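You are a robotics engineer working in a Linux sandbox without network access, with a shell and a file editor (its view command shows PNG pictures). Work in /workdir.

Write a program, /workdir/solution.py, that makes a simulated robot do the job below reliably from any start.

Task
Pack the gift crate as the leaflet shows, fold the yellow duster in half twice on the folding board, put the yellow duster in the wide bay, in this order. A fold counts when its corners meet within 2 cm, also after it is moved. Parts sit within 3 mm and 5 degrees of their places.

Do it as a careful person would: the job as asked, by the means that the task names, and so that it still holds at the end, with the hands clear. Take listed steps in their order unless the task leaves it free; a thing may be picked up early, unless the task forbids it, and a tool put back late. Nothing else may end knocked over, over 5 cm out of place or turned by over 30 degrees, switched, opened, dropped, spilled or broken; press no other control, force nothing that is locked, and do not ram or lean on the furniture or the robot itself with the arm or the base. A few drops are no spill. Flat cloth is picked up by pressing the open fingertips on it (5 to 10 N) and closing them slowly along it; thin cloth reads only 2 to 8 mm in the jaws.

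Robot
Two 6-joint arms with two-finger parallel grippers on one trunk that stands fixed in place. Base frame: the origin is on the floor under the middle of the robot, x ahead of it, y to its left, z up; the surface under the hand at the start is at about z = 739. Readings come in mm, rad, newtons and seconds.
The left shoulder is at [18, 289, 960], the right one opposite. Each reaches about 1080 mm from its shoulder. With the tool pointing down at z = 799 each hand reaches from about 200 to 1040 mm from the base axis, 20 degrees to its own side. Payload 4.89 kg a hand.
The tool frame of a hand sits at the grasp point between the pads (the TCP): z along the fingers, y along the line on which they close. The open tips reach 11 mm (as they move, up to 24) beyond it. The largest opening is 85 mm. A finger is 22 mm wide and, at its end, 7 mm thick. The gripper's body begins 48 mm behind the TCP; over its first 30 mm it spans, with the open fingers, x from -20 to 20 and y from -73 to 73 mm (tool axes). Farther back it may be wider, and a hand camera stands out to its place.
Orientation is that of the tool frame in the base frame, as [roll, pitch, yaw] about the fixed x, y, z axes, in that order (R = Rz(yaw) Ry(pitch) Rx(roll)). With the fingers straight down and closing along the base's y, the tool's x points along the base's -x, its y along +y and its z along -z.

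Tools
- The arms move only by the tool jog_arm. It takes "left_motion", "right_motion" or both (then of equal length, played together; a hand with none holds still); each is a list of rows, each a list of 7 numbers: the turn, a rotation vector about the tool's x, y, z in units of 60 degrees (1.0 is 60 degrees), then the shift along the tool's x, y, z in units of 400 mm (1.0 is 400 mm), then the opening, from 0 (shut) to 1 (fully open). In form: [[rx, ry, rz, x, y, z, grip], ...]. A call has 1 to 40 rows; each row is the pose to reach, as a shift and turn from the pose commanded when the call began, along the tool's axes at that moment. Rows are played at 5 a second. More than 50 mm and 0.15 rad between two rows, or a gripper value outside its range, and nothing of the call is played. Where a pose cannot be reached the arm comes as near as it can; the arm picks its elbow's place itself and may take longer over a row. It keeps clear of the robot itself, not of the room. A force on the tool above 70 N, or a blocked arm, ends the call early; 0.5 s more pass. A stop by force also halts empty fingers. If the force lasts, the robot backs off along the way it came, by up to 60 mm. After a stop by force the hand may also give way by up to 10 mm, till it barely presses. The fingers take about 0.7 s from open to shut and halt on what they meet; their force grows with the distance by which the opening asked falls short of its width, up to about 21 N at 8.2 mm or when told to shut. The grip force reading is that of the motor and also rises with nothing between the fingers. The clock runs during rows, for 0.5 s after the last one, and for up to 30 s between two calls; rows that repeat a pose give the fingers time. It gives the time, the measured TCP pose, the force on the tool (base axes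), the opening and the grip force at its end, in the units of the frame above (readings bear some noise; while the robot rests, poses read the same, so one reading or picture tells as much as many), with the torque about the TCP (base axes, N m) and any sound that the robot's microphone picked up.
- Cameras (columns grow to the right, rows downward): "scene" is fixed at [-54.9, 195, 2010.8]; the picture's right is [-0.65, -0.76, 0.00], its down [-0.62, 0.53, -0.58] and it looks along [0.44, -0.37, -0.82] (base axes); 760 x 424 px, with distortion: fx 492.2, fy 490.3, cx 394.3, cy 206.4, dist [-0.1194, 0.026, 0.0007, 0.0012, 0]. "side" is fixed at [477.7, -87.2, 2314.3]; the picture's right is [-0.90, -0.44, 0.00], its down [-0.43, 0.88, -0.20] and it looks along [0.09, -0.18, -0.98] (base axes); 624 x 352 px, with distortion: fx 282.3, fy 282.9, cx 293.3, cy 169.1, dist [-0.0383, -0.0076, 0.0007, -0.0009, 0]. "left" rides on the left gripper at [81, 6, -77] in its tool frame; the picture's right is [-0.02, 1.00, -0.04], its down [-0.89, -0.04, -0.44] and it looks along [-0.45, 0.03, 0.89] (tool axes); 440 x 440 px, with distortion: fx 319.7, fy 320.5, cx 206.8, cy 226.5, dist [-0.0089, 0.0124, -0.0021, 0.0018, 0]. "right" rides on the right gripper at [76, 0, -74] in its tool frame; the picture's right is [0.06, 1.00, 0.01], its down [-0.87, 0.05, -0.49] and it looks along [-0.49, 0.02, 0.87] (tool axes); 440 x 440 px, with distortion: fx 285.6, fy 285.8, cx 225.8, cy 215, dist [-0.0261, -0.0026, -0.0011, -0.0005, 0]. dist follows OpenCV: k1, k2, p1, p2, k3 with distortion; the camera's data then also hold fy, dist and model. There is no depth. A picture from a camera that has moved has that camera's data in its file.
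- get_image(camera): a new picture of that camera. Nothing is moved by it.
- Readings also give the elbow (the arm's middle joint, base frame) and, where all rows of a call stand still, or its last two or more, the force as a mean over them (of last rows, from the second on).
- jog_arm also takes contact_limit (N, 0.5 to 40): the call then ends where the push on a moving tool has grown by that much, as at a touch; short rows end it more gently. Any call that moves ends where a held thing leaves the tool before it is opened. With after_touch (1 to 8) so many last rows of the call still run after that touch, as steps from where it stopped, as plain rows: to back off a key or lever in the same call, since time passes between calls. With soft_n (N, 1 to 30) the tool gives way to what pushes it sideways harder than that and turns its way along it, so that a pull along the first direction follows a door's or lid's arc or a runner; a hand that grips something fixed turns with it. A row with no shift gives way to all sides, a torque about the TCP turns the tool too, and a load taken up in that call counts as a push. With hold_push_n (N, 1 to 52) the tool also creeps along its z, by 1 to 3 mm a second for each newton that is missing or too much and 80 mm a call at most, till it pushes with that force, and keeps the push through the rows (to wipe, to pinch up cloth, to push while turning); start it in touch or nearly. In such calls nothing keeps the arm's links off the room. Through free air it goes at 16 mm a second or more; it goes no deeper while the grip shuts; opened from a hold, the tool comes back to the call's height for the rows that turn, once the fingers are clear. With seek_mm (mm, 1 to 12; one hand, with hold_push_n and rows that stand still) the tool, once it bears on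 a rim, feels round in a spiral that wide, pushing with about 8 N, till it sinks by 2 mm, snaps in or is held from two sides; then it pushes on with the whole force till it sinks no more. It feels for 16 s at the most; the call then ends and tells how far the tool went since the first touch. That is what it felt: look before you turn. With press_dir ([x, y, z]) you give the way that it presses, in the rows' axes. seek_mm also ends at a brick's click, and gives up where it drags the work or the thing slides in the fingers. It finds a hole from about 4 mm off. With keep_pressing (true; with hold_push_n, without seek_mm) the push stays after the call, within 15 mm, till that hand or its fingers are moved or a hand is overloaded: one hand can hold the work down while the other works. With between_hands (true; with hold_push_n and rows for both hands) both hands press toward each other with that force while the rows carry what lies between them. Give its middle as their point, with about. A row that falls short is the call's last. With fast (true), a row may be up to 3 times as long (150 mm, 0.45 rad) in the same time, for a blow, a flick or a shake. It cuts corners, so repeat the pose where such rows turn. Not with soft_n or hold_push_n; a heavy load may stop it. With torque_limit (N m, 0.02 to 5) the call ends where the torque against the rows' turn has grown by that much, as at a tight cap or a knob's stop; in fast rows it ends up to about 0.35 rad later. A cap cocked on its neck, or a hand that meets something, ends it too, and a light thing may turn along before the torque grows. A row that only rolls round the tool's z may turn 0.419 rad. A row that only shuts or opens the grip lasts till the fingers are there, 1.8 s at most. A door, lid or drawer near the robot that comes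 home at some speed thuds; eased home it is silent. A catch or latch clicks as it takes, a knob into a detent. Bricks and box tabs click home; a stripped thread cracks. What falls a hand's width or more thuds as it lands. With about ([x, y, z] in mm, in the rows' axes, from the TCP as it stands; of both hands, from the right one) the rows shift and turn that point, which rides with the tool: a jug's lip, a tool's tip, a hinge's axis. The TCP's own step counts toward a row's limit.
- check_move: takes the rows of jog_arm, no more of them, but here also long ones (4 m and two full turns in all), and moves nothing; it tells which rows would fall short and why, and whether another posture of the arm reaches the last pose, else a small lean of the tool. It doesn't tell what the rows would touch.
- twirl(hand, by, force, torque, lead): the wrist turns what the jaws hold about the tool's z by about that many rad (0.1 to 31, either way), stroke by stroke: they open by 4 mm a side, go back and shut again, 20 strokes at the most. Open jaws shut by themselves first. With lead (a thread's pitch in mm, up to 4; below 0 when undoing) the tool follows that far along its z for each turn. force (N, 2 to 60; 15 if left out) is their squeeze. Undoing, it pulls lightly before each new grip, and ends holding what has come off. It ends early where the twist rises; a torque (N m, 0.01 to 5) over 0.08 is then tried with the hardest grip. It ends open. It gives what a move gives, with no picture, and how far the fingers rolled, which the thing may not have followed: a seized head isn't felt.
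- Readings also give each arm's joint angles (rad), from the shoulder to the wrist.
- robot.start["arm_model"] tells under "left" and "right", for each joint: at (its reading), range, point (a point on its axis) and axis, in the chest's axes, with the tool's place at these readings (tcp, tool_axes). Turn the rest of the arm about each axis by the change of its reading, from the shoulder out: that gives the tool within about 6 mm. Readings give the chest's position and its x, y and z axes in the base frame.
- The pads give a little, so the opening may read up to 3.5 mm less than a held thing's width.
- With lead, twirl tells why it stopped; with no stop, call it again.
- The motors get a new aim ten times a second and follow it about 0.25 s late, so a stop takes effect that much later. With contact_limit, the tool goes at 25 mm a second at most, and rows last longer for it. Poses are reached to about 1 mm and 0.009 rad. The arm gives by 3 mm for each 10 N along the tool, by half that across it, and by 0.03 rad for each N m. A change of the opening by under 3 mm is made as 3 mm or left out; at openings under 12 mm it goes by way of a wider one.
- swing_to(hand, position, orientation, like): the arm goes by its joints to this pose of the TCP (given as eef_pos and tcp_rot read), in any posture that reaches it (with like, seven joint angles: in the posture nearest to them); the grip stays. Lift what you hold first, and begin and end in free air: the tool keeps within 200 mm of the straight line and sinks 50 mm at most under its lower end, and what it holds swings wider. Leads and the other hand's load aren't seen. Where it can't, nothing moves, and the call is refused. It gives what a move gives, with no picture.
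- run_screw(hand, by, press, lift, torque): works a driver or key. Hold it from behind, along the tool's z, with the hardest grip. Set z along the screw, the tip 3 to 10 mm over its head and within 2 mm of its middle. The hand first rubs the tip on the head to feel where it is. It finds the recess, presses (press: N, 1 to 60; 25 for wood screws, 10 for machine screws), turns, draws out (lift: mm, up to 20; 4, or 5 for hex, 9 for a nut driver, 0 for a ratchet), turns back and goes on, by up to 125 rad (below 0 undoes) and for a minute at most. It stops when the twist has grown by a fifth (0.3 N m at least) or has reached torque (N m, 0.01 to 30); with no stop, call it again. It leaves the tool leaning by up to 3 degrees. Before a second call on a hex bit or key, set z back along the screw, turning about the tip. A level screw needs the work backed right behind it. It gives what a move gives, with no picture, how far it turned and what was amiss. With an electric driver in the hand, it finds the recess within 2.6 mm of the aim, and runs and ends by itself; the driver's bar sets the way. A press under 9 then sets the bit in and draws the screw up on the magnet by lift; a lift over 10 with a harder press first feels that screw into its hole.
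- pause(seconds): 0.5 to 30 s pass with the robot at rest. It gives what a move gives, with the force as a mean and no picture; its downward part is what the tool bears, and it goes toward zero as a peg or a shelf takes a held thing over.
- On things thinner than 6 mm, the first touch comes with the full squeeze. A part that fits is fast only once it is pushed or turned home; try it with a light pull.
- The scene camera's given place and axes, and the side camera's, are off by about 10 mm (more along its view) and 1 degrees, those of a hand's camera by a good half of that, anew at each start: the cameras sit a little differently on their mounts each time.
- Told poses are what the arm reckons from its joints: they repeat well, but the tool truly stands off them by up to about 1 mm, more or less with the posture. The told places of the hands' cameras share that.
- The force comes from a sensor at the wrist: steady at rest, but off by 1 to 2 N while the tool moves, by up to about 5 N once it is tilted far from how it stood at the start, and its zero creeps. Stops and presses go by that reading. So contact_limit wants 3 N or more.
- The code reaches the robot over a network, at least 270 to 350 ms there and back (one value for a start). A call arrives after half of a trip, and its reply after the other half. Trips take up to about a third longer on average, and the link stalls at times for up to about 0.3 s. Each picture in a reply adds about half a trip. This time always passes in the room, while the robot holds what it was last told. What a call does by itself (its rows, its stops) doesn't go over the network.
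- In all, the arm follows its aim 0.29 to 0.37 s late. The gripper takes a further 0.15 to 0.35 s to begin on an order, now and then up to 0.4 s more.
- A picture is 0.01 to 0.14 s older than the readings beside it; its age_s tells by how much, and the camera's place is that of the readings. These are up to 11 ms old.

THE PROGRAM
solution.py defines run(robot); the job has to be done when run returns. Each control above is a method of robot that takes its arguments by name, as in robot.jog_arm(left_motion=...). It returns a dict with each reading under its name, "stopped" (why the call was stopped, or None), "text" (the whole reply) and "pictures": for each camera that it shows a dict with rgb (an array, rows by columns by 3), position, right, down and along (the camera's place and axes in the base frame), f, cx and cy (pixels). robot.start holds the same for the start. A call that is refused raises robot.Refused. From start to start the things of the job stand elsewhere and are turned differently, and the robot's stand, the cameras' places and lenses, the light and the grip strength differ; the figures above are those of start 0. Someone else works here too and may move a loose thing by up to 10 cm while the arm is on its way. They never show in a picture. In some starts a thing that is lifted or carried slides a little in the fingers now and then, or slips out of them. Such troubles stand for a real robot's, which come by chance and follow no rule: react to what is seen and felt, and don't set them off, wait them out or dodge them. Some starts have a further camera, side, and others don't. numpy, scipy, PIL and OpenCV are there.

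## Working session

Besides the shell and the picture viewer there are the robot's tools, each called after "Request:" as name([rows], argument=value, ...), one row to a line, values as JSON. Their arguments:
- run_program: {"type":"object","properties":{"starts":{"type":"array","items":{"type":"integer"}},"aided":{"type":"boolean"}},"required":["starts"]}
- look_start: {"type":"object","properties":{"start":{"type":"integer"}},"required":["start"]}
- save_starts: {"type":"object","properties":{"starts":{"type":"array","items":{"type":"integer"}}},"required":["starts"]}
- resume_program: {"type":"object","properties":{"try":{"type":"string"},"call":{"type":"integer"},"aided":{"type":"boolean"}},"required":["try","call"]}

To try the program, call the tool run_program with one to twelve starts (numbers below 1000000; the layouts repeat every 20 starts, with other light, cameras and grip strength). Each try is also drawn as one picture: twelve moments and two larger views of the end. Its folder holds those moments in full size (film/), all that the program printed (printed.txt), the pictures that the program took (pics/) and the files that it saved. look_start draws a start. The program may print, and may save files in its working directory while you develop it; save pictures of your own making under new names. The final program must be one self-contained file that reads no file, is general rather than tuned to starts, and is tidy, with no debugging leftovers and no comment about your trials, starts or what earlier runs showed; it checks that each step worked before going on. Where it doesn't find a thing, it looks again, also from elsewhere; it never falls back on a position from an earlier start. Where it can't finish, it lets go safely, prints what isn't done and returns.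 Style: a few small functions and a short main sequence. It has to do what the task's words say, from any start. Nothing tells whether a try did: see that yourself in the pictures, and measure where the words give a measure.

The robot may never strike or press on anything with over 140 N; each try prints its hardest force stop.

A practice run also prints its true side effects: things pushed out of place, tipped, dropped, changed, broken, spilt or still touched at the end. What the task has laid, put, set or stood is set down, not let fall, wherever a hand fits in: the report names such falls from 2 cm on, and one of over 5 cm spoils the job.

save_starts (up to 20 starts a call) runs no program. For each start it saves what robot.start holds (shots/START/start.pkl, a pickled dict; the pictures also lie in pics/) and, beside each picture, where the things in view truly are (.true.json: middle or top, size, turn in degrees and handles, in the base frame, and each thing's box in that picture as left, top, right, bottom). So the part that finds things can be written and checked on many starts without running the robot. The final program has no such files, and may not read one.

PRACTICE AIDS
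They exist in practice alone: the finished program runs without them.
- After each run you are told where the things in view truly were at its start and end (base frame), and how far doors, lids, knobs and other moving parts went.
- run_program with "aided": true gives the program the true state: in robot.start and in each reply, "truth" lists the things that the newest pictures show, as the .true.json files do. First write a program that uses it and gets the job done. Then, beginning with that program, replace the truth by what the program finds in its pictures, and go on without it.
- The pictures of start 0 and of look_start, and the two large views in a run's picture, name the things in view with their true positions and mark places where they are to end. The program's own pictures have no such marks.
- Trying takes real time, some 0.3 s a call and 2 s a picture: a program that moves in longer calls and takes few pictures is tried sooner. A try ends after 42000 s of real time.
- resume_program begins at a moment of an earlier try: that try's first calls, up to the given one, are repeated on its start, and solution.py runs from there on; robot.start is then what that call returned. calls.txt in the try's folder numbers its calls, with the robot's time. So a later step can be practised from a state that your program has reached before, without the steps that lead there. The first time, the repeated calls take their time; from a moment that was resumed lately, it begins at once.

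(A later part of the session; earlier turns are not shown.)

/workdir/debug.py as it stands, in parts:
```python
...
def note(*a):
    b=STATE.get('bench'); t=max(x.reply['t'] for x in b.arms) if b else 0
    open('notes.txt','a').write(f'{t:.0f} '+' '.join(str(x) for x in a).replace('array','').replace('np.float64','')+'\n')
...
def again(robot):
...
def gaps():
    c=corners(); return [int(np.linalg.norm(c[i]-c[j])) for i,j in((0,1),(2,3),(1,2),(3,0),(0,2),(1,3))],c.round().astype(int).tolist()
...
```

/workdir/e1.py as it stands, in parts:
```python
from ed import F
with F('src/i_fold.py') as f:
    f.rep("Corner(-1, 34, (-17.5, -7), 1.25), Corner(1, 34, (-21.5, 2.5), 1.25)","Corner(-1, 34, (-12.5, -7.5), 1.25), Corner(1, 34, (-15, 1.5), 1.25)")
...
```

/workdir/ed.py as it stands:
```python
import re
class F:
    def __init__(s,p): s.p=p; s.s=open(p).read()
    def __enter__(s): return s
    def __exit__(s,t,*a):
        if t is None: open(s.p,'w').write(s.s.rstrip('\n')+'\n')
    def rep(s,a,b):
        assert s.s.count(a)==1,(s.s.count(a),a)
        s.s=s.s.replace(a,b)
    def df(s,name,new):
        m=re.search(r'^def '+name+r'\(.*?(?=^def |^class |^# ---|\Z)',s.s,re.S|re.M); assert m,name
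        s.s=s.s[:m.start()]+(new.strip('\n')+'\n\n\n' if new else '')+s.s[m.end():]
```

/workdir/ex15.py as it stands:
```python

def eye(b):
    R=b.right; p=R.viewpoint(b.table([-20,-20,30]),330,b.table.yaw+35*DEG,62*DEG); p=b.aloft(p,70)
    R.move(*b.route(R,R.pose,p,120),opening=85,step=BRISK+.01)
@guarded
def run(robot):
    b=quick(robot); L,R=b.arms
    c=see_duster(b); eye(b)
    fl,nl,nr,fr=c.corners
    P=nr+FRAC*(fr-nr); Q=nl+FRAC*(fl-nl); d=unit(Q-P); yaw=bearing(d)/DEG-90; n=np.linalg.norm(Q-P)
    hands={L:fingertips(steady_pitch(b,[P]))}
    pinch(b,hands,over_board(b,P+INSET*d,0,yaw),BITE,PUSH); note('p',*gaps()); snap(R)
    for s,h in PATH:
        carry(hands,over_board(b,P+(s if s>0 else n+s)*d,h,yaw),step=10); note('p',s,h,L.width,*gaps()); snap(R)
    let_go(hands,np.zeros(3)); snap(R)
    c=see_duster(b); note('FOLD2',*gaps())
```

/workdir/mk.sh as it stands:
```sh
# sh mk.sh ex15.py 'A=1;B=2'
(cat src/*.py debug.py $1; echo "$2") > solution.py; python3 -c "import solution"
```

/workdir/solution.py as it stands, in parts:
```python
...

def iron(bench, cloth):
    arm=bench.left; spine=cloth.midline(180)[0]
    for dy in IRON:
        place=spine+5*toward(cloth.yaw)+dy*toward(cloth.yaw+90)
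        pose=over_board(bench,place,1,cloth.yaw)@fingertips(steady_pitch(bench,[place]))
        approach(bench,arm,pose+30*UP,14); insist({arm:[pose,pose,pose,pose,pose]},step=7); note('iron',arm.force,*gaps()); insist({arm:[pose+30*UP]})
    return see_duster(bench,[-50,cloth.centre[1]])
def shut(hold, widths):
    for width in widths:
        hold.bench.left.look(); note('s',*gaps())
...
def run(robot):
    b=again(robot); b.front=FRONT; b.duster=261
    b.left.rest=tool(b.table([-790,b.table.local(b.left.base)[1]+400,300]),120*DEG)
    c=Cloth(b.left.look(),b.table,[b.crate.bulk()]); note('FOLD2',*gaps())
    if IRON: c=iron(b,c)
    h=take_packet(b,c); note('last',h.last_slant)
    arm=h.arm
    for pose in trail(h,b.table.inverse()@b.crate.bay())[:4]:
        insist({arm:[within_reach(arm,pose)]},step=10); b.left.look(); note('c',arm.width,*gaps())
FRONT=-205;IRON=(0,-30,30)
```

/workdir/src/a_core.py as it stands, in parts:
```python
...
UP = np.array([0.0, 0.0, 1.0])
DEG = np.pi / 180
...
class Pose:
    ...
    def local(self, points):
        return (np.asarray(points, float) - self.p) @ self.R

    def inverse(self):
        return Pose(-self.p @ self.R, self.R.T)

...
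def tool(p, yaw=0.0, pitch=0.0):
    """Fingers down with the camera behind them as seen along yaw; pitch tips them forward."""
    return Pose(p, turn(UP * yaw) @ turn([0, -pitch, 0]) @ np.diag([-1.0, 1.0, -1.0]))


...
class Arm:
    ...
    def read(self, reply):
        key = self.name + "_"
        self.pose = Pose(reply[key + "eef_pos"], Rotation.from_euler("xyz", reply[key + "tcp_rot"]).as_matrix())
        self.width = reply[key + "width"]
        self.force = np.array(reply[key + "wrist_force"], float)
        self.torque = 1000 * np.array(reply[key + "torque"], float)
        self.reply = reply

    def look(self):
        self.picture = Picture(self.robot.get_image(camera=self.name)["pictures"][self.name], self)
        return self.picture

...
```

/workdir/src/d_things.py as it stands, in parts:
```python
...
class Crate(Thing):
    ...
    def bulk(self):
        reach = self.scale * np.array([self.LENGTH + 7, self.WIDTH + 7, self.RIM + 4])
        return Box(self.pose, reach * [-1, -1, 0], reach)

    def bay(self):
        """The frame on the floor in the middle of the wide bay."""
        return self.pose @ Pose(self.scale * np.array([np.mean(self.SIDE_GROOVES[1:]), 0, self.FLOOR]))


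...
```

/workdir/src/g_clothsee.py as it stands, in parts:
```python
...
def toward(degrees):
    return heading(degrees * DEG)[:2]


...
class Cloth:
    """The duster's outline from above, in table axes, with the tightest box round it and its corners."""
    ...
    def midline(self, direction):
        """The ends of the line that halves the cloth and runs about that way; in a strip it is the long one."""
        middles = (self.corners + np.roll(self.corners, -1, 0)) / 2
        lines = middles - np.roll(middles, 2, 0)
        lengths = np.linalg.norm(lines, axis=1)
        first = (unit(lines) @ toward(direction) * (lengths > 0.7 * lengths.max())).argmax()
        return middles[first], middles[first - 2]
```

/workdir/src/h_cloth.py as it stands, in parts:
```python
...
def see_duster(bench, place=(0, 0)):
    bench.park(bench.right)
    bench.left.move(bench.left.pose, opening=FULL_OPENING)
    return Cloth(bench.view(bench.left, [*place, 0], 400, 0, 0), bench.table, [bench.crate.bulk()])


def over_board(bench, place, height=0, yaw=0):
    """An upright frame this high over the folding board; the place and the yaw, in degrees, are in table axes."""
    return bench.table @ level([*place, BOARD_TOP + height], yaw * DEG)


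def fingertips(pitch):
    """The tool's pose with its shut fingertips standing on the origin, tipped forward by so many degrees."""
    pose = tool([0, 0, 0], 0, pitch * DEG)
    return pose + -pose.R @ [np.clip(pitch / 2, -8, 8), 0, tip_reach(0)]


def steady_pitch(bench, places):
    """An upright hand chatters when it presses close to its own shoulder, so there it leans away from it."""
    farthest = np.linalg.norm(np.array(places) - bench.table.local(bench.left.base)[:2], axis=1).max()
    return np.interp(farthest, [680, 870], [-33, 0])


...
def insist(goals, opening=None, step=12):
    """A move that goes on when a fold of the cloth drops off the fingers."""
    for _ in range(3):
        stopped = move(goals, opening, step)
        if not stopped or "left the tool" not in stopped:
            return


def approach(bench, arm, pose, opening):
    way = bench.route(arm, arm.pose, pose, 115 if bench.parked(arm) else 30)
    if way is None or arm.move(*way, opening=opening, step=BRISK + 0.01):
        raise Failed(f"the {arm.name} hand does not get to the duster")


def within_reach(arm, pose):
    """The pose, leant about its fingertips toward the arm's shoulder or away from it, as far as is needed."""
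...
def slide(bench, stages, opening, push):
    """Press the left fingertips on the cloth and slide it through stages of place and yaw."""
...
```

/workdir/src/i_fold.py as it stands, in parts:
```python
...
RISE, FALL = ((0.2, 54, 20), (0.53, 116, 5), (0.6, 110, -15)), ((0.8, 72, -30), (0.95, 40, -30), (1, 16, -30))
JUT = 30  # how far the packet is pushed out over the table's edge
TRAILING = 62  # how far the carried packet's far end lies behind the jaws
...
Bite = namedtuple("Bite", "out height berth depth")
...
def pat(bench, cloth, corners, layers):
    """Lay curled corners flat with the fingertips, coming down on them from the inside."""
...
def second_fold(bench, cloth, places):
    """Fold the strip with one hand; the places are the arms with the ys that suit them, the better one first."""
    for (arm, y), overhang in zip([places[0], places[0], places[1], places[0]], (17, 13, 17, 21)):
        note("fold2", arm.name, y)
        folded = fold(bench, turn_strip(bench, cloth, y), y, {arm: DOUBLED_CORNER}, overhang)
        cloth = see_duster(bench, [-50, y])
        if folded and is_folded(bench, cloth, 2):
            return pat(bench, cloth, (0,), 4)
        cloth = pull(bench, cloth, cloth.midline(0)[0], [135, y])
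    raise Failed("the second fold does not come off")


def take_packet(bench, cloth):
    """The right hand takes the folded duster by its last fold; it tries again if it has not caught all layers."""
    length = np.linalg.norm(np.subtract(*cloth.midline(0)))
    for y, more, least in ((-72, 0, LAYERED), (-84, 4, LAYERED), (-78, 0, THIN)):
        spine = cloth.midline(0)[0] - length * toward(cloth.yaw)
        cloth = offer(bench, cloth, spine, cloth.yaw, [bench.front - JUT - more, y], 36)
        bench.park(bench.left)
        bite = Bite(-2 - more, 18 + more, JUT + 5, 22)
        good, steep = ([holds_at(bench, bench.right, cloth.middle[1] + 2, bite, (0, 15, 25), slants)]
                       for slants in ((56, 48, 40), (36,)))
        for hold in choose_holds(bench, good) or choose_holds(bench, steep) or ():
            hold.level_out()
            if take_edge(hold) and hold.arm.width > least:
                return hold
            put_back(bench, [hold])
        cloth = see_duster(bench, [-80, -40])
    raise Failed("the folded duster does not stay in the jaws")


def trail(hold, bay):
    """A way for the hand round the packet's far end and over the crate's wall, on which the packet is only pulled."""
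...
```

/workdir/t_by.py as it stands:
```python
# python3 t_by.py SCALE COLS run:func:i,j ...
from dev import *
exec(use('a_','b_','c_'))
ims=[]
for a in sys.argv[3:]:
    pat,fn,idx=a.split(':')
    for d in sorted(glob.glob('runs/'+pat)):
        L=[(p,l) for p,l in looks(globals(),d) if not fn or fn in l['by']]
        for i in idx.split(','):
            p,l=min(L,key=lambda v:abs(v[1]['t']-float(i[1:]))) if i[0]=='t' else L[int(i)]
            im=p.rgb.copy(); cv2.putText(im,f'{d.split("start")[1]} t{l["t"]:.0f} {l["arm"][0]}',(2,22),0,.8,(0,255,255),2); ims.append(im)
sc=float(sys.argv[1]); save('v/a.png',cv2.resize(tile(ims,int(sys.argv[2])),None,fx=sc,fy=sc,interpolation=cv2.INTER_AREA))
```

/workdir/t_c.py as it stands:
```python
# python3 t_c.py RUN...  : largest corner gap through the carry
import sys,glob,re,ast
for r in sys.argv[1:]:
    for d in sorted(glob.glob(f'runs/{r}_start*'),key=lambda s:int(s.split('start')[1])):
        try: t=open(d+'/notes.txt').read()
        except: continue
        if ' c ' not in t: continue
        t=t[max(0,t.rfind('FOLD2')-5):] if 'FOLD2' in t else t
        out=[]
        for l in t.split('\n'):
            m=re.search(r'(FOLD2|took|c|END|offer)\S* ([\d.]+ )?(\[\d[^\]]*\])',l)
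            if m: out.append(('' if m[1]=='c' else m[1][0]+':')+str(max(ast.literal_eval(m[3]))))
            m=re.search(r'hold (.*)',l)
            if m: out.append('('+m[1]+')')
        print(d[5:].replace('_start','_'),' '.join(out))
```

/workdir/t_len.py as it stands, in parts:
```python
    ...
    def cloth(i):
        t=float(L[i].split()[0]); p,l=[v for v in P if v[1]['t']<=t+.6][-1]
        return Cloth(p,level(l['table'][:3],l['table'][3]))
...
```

```bash
cd /workdir; cut -c1-130 runs/087*/notes.txt | grep -v load; python3 t_by.py 0.75 4 '087*::3,4,5,6,7,9,10,11'
```

```text
1304 FOLD2 [6, 8, 3, 10, 9, 9] [[41, 141, 5], [39, 136, 6], [36, 134, 8], [31, 141, 8]]
1311 iron [-1.4  0.  16.1] [6, 7, 3, 10, 8, 10] [[39, 140, 5], [36, 134, 6], [33, 134, 8], [29, 140, 8]]
1317 iron [-0.5 -0.5 19.1] [6, 8, 4, 10, 9, 10] [[39, 139, 5], [36, 133, 6], [33, 132, 8], [28, 139, 8]]
1323 iron [-0.7 -0.2 17.1] [6, 7, 3, 10, 8, 10] [[36, 140, 5], [34, 135, 6], [30, 135, 8], [26, 141, 8]]
1329   see 0.27 [136. 138.] 1.082 0 [127 132 131 127]
1349 !! left stopped in row 2 (left hand): the held thing left the tool; the commanded pose is now the measured one [-2.  -0.5 -3.
1354   see 0.25 [126. 135.] 1.101 2 [113 129 122 124]
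1372 !! right the arm fell short [  0.42 -62.5   98.97] move take_edge
1372 >> right hand OOR: row 12 (row 12: the arm would meet the other arm; short by 64.0 mm and 0.087 rad)
1372 hold right -73 25 15 40 81
1373 !! right the arm fell short [-24.99 -65.14  93.1 ] move take_edge
1373 >> right hand OOR: row 1 (row 1: the arm would meet the other arm; short by 11.0 mm and 0.017 rad)
1373 PUT BACK
1373 s [6, 9, 3, 12, 8, 10] [[-104, -13, 5], [-108, -18, 6], [-110, -19, 8], [-116, -12, 8]]
1375 !! right the arm fell short [  0.64 -49.19 114.59] insist shut
1375 >> right hand OOR: row 1 (row 1: the arm would meet the other arm; short by 5.0 mm and 0.017 rad)
1375 s [6, 9, 3, 12, 8, 10] [[-104, -13, 5], [-108, -18, 6], [-110, -19, 8], [-116, -12, 8]]
1378 !! right the arm fell short [-13.74 -57.67  99.28] insist shut
1378 >> right hand OOR: row 1 (row 1: the arm would meet the other arm; short by 5.0 mm and 0.017 rad)
1380 !! right the arm fell short [ 12.66 -54.58  68.06] insist put_back
1380 >> right hand OOR: row 1 (row 1: the arm would meet the other arm; short by 11.0 mm and 0.0 rad)
1387   see 0.25 [126. 134.] 1.099 2 [112 128 121 124]
1405   see 0.24 [117. 136.] 1.127 -1 [108 129 107 125]
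1423 hold right -80 25 15 40 95
1426 s [6, 9, 2, 12, 8, 10] [[-107, -22, 5], [-110, -27, 6], [-111, -28, 8], [-119, -22, 8]]
1428 s [6, 9, 3, 12, 8, 11] [[-107, -22, 5], [-109, -27, 6], [-111, -28, 8], [-119, -22, 8]]
1430 s [6, 9, 3, 12, 8, 11] [[-107, -22, 5], [-109, -27, 6], [-111, -28, 8], [-119, -22, 8]]
1433 s [6, 9, 3, 12, 8, 11] [[-107, -22, 5], [-109, -27, 6], [-111, -28, 8], [-119, -22, 8]]
1436 took 0.0 [6, 9, 3, 12, 8, 11] [[-107, -22, 5], [-109, -27, 6], [-111, -28, 8], [-119, -22, 8]]
1436 PUT BACK
1436 s [6, 9, 3, 12, 8, 11] [[-107, -22, 5], [-109, -27, 6], [-111, -28, 8], [-119, -22, 8]]
1438 s [6, 9, 3, 12, 8, 11] [[-107, -22, 5], [-109, -27, 6], [-111, -28, 8], [-119, -22, 8]]
1443 !! right the arm fell short [  0.05  -0.57 -24.04] insist put_back
1443 >> right hand OOR: row 6 (row 6: the arm would meet the other arm; short by 13.0 mm and 0.0 rad)
1444 !! right the arm fell short [ -21.5  818.8 -263.1] move park
1444 >> right hand OOR: row 1 (row 1: the arm would meet the other arm; short by 47.0 mm and 0.0 rad)
1446 !! right the arm fell short [ -21.5  818.8 -263.1] move park
1446 >> right hand OOR: row 1 (row 1: the arm would meet the other arm; short by 47.0 mm and 0.0 rad)
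1448 !! right the arm fell short [ -21.5  818.8 -263.1] move park
1448 >> right hand OOR: row 1 (row 1: the arm would meet the other arm; short by 47.0 mm and 0.0 rad)
1451   see 0.24 [119. 135.] 1.134 -2 [108 128 105 126]
1474   see 0.25 [120. 135.] 1.129 -1 [110 126 108 127]
1492 !! right the arm fell short [  0.99 -49.17  90.17] move take_edge
1492 >> right hand OOR: row 12 (row 12: the arm would meet the other arm; short by 49.0 mm and 0.07 rad)
1492 hold right -76 25 15 40 80
1493 !! right the arm fell short [-24.12 -51.81  84.3 ] move take_edge
1493 >> right hand OOR: row 1 (row 1: the arm would meet the other arm; short by 11.0 mm and 0.017 rad)
1493 PUT BACK
1493 s [6, 12, 1, 15, 8, 13] [[-106, -16, 5], [-109, -21, 7], [-111, -22, 8], [-121, -15, 8]]
1495 !! right the arm fell short [  1.41 -35.76 105.79] insist shut
1495 >> right hand OOR: row 1 (row 1: the arm would meet the other arm; short by 5.0 mm and 0.017 rad)
1495 s [6, 12, 1, 15, 8, 13] [[-106, -16, 5], [-109, -21, 7], [-111, -22, 8], [-121, -15, 8]]
1498 !! right the arm fell short [-12.97 -44.34  90.48] insist shut
1498 >> right hand OOR: row 1 (row 1: the arm would meet the other arm; short by 5.0 mm and 0.017 rad)
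1500 !! right the arm fell short [ 13.53 -41.25  59.26] insist put_back
1500 >> right hand OOR: row 1 (row 1: the arm would meet the other arm; short by 11.0 mm and 0.0 rad)
1501 !! right the arm fell short [   2.1  789.2 -179.7] move park
1501 >> right hand OOR: row 1 (row 1: the arm would meet the other arm; short by 11.0 mm and 0.0 rad)
1502 !! right the arm fell short [   2.2  789.2 -179.7] move park
1502 >> right hand OOR: row 1 (row 1: the arm would meet the other arm; short by 11.0 mm and 0.0 rad)
1504 !! right the arm fell short [   2.1  789.3 -179.7] move park
1504 >> right hand OOR: row 1 (row 1: the arm would meet the other arm; short by 11.0 mm and 0.0 rad)
1507   see 0.25 [120. 135.] 1.127 0 [109 127 108 127]
1507 CRASH [('run', 2371), ('take_packet', 2137)] Failed('the folded duster does not stay in the jaws')
```

View /workdir/v/a.png

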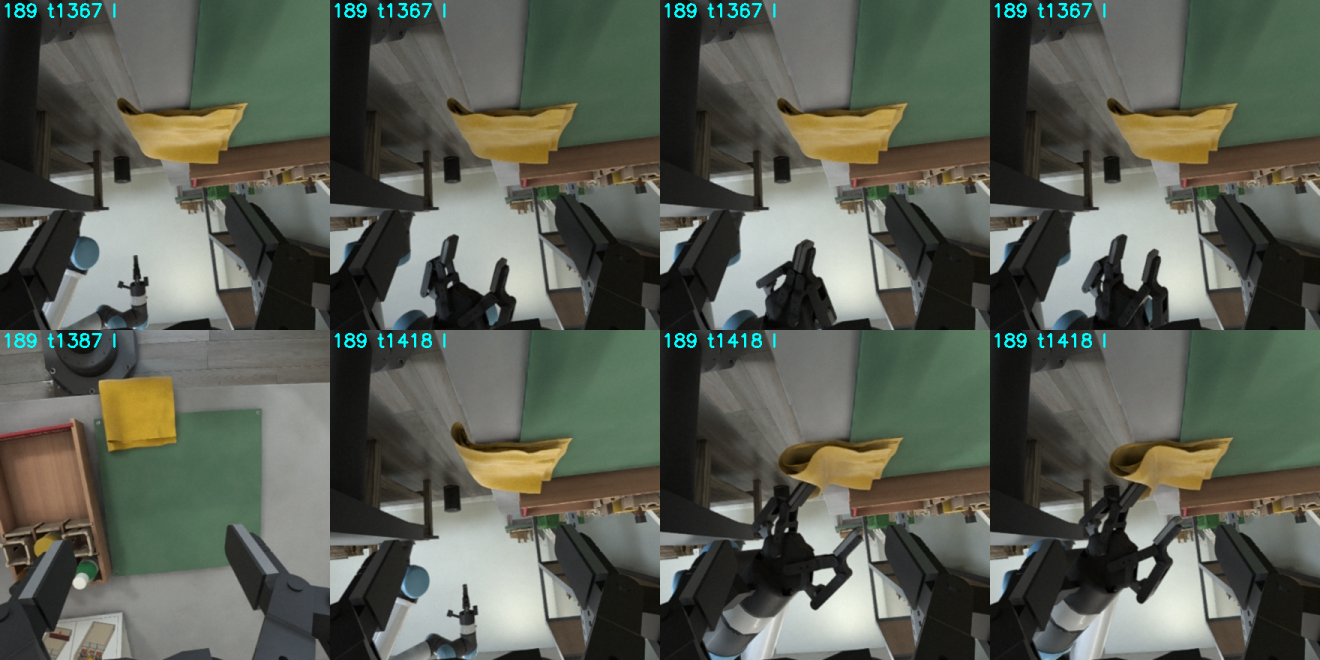

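```bash
cd /workdir; cat > ex36.py <<'E'

_shut=shut
def shut(hold, widths):
    for width in widths:
        hold.arm.look(); _shut(hold,[width])
_ha=holds_at
def holds_at(b,a,y,bite,*r): return _ha(b,a,y,BITE,*r)
@guarded
def run(robot):
    b=again(robot); b.front=FRONT; b.duster=261
    b.left.rest=tool(b.table([-790,b.table.local(b.left.base)[1]+400,300]),120*DEG)
    c=Cloth(b.left.look(),b.table,[b.crate.bulk()]); note('FOLD2',*gaps())
    h=take_packet(b,c); note('last',h.last_slant)
    arm=h.arm
    for pose in trail(h,b.table.inverse()@b.crate.bay()):
        insist({arm:[within_reach(arm,pose)]},step=10); note('c',arm.width,*gaps())
E
sh mk.sh ex36.py 'FRONT=-205;JUT=26;BITE=Bite(3,6,32,36)'
```

```text
(no output)
```

Request:
resume_program(try="083_start189", call=659, aided=true)

```text
start 189: the program ran to its end; ended at 1379 s after 42 calls; force stops 0; side effects: duster is still touched; picture: runs/088_start189/film.png
truly, at the start (base frame, mm): long pale divider middle [815.0, 8.0, 759.0], turned -76.0 degrees; short dark divider middle [750.0, -8.0, 759.0], turned -76.0 degrees; long pale divider middle [848.0, 17.0, 759.0], turned -76.0 degrees; short dark divider middle [782.0, 0.0, 759.0], turned -76.0 degrees; name board middle [718.0, -20.0, 759.0], turned -74.0 degrees; feed bottle middle [556.0, 21.0, 779.0], turned -100.0 degrees; twine spool middle [654.0, 51.0, 766.0], turned -46.0 degrees; oil bottle middle [523.0, -22.0, 779.0], turned 119.0 degrees; seedling pot middle [662.0, -104.0, 766.0], turned 113.0 degrees; wax jar middle [618.0, -32.0, 765.0], turned 8.0 degrees; seedling pot middle [596.0, -119.0, 766.0], turned -68.0 degrees; yellow duster middle [552.0, 456.0, 755.0], its own corners [[612.0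, 560.0, 754.0], [643.0, 504.0, 740.0], [478.0, 364.0, 740.0], [450.0, 503.0, 740.0]], 38% lying open; folding board top [560.0, 471.0, 740.0], turned -76.0 degrees; wide bay top [567.0, 201.0, 741.0], turned -73.0 degrees; gift crate middle [622.0, 218.0, 758.0], turned -73.0 degrees
truly, at the end (base frame, mm): long pale divider middle [709.0, 245.0, 760.0], turned -73.0 degrees; short dark divider middle [713.0, 218.0, 760.0], turned 17.0 degrees; long pale divider middle [654.0, 228.0, 760.0], turned -73.0 degrees; short dark divider middle [697.0, 270.0, 760.0], turned 17.0 degrees; name board middle [488.0, 177.0, 760.0], turned -72.0 degrees; feed bottle middle [719.0, 308.0, 784.0], turned -66.0 degrees; twine spool middle [736.0, 255.0, 772.0], turned -25.0 degrees; oil bottle middle [752.0, 202.0, 784.0], turned 138.0 degrees; seedling pot middle [664.0, 291.0, 772.0], turned -163.0 degrees; wax jar middle [681.0, 238.0, 771.0], turned -105.0 degrees; seedling pot middle [698.0, 184.0, 772.0], turned -73.0 degrees; yellow duster middle [572.0, 213.0, 749.0], its own corners [[487.0, 241.0, 741.0], [493.0, 244.0, 743.0], [495.0, 248.0, 744.0], [497.0, 229.0, 744.0]], 24% lying open; folding board top [560.0, 471.0, 740.0], turned -76.0 degrees; wide bay top [569.0, 202.0, 741.0], turned -73.0 degrees; gift crate middle [624.0, 219.0, 758.0], turned -73.0 degrees; leaflet middle [982.0, 222.0, 859.0], turned -73.0 degrees
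```

```bash
cd /workdir; python3 t_c.py 088; grep -E 'last|took|CRASH|team' runs/088*/notes.txt; python3 t_by.py 0.75 4 '088*::2,4,5,6'
```

```text
088_189 F:10 (right -71 25 15 40 89) t:14 18 17 17 17 17 16 16 16 14 13 19 18 19
1352 took 10.4 [7, 9, 3, 14, 9, 12] [[-102, -11, 5], [-104, -17, 6], [-108, -17, 8], [-116, -12, 8]]
1352 last 47
```

View /workdir/v/a.png

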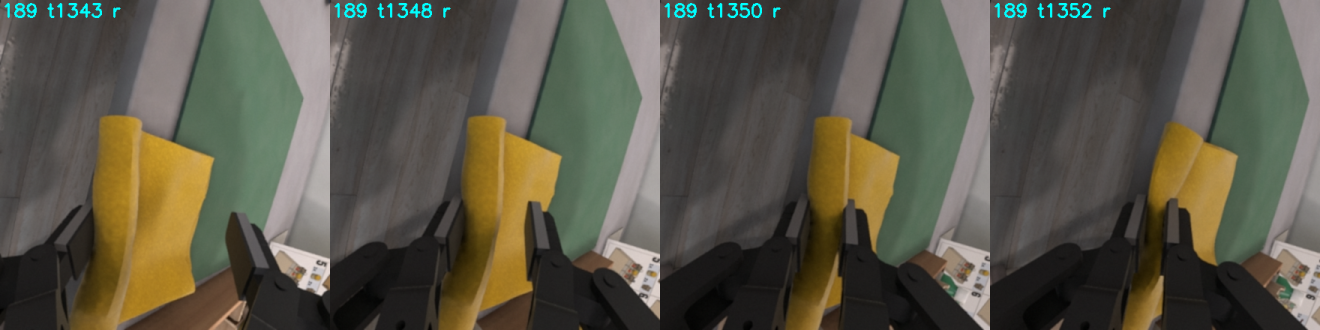

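```bash
cd /workdir; python3 - <<'E'
s=open('ex36.py').read()
s=s.replace("    h=take_packet","    if IRON: c=iron(b,c)\n    h=take_packet")+'''
def iron(bench, cloth):
    arm=bench.left; spine=cloth.midline(180)[0]
    for dy in IRON:
        place=spine+5*toward(cloth.yaw)+dy*toward(cloth.yaw+90)
        pose=over_board(bench,place,1,cloth.yaw)@fingertips(steady_pitch(bench,[place]))
        approach(bench,arm,pose+30*UP,14); insist({arm:[pose,pose,pose,pose,pose]},step=7); note('iron',arm.force,*gaps()); insist({arm:[pose+30*UP]})
    return see_duster(bench,[-50,cloth.centre[1]])
'''
open('ex36.py','w').write(s)
E
sh mk.sh ex36.py 'FRONT=-205;JUT=23;BITE=Bite(-2,18,30,32);IRON=(0,)'
```

```text
(no output)
```

Request:
resume_program(try="083_start189", call=659, aided=true)

```text
start 189: the program ran to its end; ended at 1393 s after 49 calls; force stops 0; side effects: duster is still touched; picture: runs/089_start189/film.png
truly, at the start (base frame, mm): long pale divider middle [815.0, 8.0, 759.0], turned -76.0 degrees; short dark divider middle [750.0, -8.0, 759.0], turned -76.0 degrees; long pale divider middle [848.0, 17.0, 759.0], turned -76.0 degrees; short dark divider middle [782.0, 0.0, 759.0], turned -76.0 degrees; name board middle [718.0, -20.0, 759.0], turned -74.0 degrees; feed bottle middle [556.0, 21.0, 779.0], turned -100.0 degrees; twine spool middle [654.0, 51.0, 766.0], turned -46.0 degrees; oil bottle middle [523.0, -22.0, 779.0], turned 119.0 degrees; seedling pot middle [662.0, -104.0, 766.0], turned 113.0 degrees; wax jar middle [618.0, -32.0, 765.0], turned 8.0 degrees; seedling pot middle [596.0, -119.0, 766.0], turned -68.0 degrees; yellow duster middle [552.0, 456.0, 755.0], its own corners [[612.0, 560.0, 754.0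], [643.0, 504.0, 740.0], [478.0, 364.0, 740.0], [450.0, 503.0, 740.0]], 38% lying open; folding board top [560.0, 471.0, 740.0], turned -76.0 degrees; wide bay top [567.0, 201.0, 741.0], turned -73.0 degrees; gift crate middle [622.0, 218.0, 758.0], turned -73.0 degrees
truly, at the end (base frame, mm): long pale divider middle [709.0, 245.0, 760.0], turned -73.0 degrees; short dark divider middle [713.0, 218.0, 760.0], turned 17.0 degrees; long pale divider middle [654.0, 228.0, 760.0], turned -73.0 degrees; short dark divider middle [697.0, 270.0, 760.0], turned 17.0 degrees; name board middle [488.0, 177.0, 760.0], turned -72.0 degrees; feed bottle middle [719.0, 308.0, 784.0], turned -66.0 degrees; twine spool middle [736.0, 255.0, 772.0], turned -25.0 degrees; oil bottle middle [752.0, 202.0, 784.0], turned 138.0 degrees; seedling pot middle [664.0, 291.0, 772.0], turned -163.0 degrees; wax jar middle [681.0, 238.0, 771.0], turned -105.0 degrees; seedling pot middle [698.0, 184.0, 772.0], turned -73.0 degrees; yellow duster middle [576.0, 215.0, 746.0], its own corners [[499.0, 248.0, 741.0], [501.0, 248.0, 742.0], [497.0, 249.0, 743.0], [497.0, 250.0, 744.0]], 23% lying open; folding board top [560.0, 471.0, 740.0], turned -76.0 degrees; wide bay top [569.0, 202.0, 741.0], turned -73.0 degrees; gift crate middle [624.0, 219.0, 758.0], turned -73.0 degrees; leaflet middle [982.0, 222.0, 859.0], turned -73.0 degrees
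```

```bash
cd /workdir; python3 t_c.py 089; grep -E 'last|took|CRASH|team' runs/089*/notes.txt; python3 t_by.py 0.75 4 '089*::3,5,6,7'
```

```text
089_189 F:10 (right -71 25 15 40 81) t:9 8 7 7 6 7 7 7 8 7 9 17 8 4
1367 took 2.9 [6, 8, 2, 9, 7, 9] [[-96, -11, 5], [-98, -17, 6], [-99, -17, 8], [-105, -11, 8]]
1367 last 49
```

View /workdir/v/a.png

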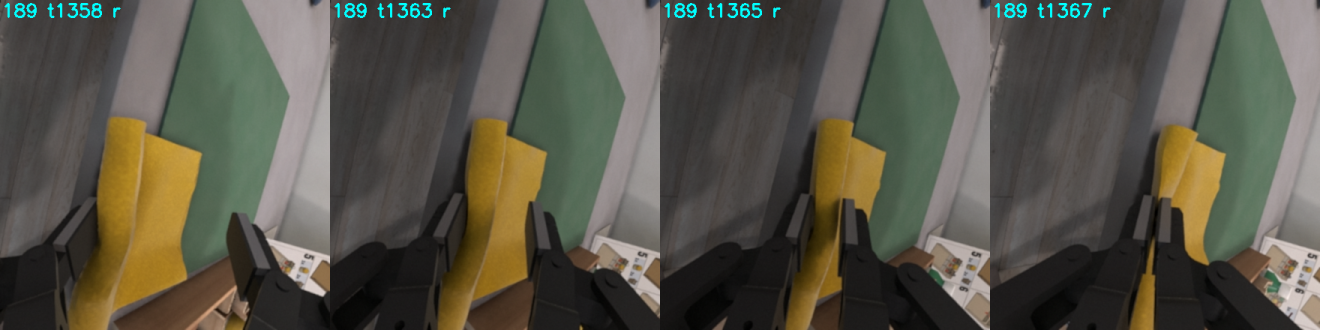

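```bash
cd /workdir; python3 - <<'E'
from ed import F
with F('src/i_fold.py') as f:
    f.rep("JUT = 30 ","JUT = 24 ")
    f.rep("Bite(-2 - more, 18 + more, JUT + 5, 22)","Bite(-2 - more, 18 + more, JUT + 6, 32)")
    f.rep('''def take_packet(bench, cloth):''','''def crease(bench, cloth):
    """Press the last fold flat where the jaws are to take it."""
    return slide(bench, [(cloth.midline(180)[0] + 5 * toward(cloth.yaw), cloth.yaw)], 14, 16)


def take_packet(bench, cloth):''')
    f.rep("return pat(bench, cloth, (0,), 4)","return crease(bench, pat(bench, cloth, (0,), 4))")
E
cat ex29.py; cat ex34.py; sh mk.sh ex29.py ''
```

```text
@guarded
def run(robot):
    b=Bench(robot); take_stock(b); keep(b)
    put_away(b,fold_duster(b)); note('END',*gaps())

@guarded
def run(robot):
    b=Bench(robot); find_table(b); b.park(b.right)
    T=[t for l in LOG['looks'] for t in l['truth']]+robot.start['truth']
    t=[t for t in T if 'folding' in t['name']][0]; b.table=level(np.add(t['top'],[0,0,-5]),wrap(np.radians(t['yaw']+90),np.pi/2))
    c=[t for t in T if 'crate' in t['name']][0]; b.crate=Crate(); b.crate.scale=c['size'][0]/176; b.crate.pose=level([*c['centre'][:2],b.table.p[2]],(c['yaw']+90)*DEG)
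    for p in b.parts: p.scale=b.crate.scale; p.pose=seat_of(b,p); b.packed.append(p)
    b.left.grey=table_grey([b.left.picture],b.table)
    y,pl=plan_folds(b); print(y,[(a.name,v) for a,v in pl])
```

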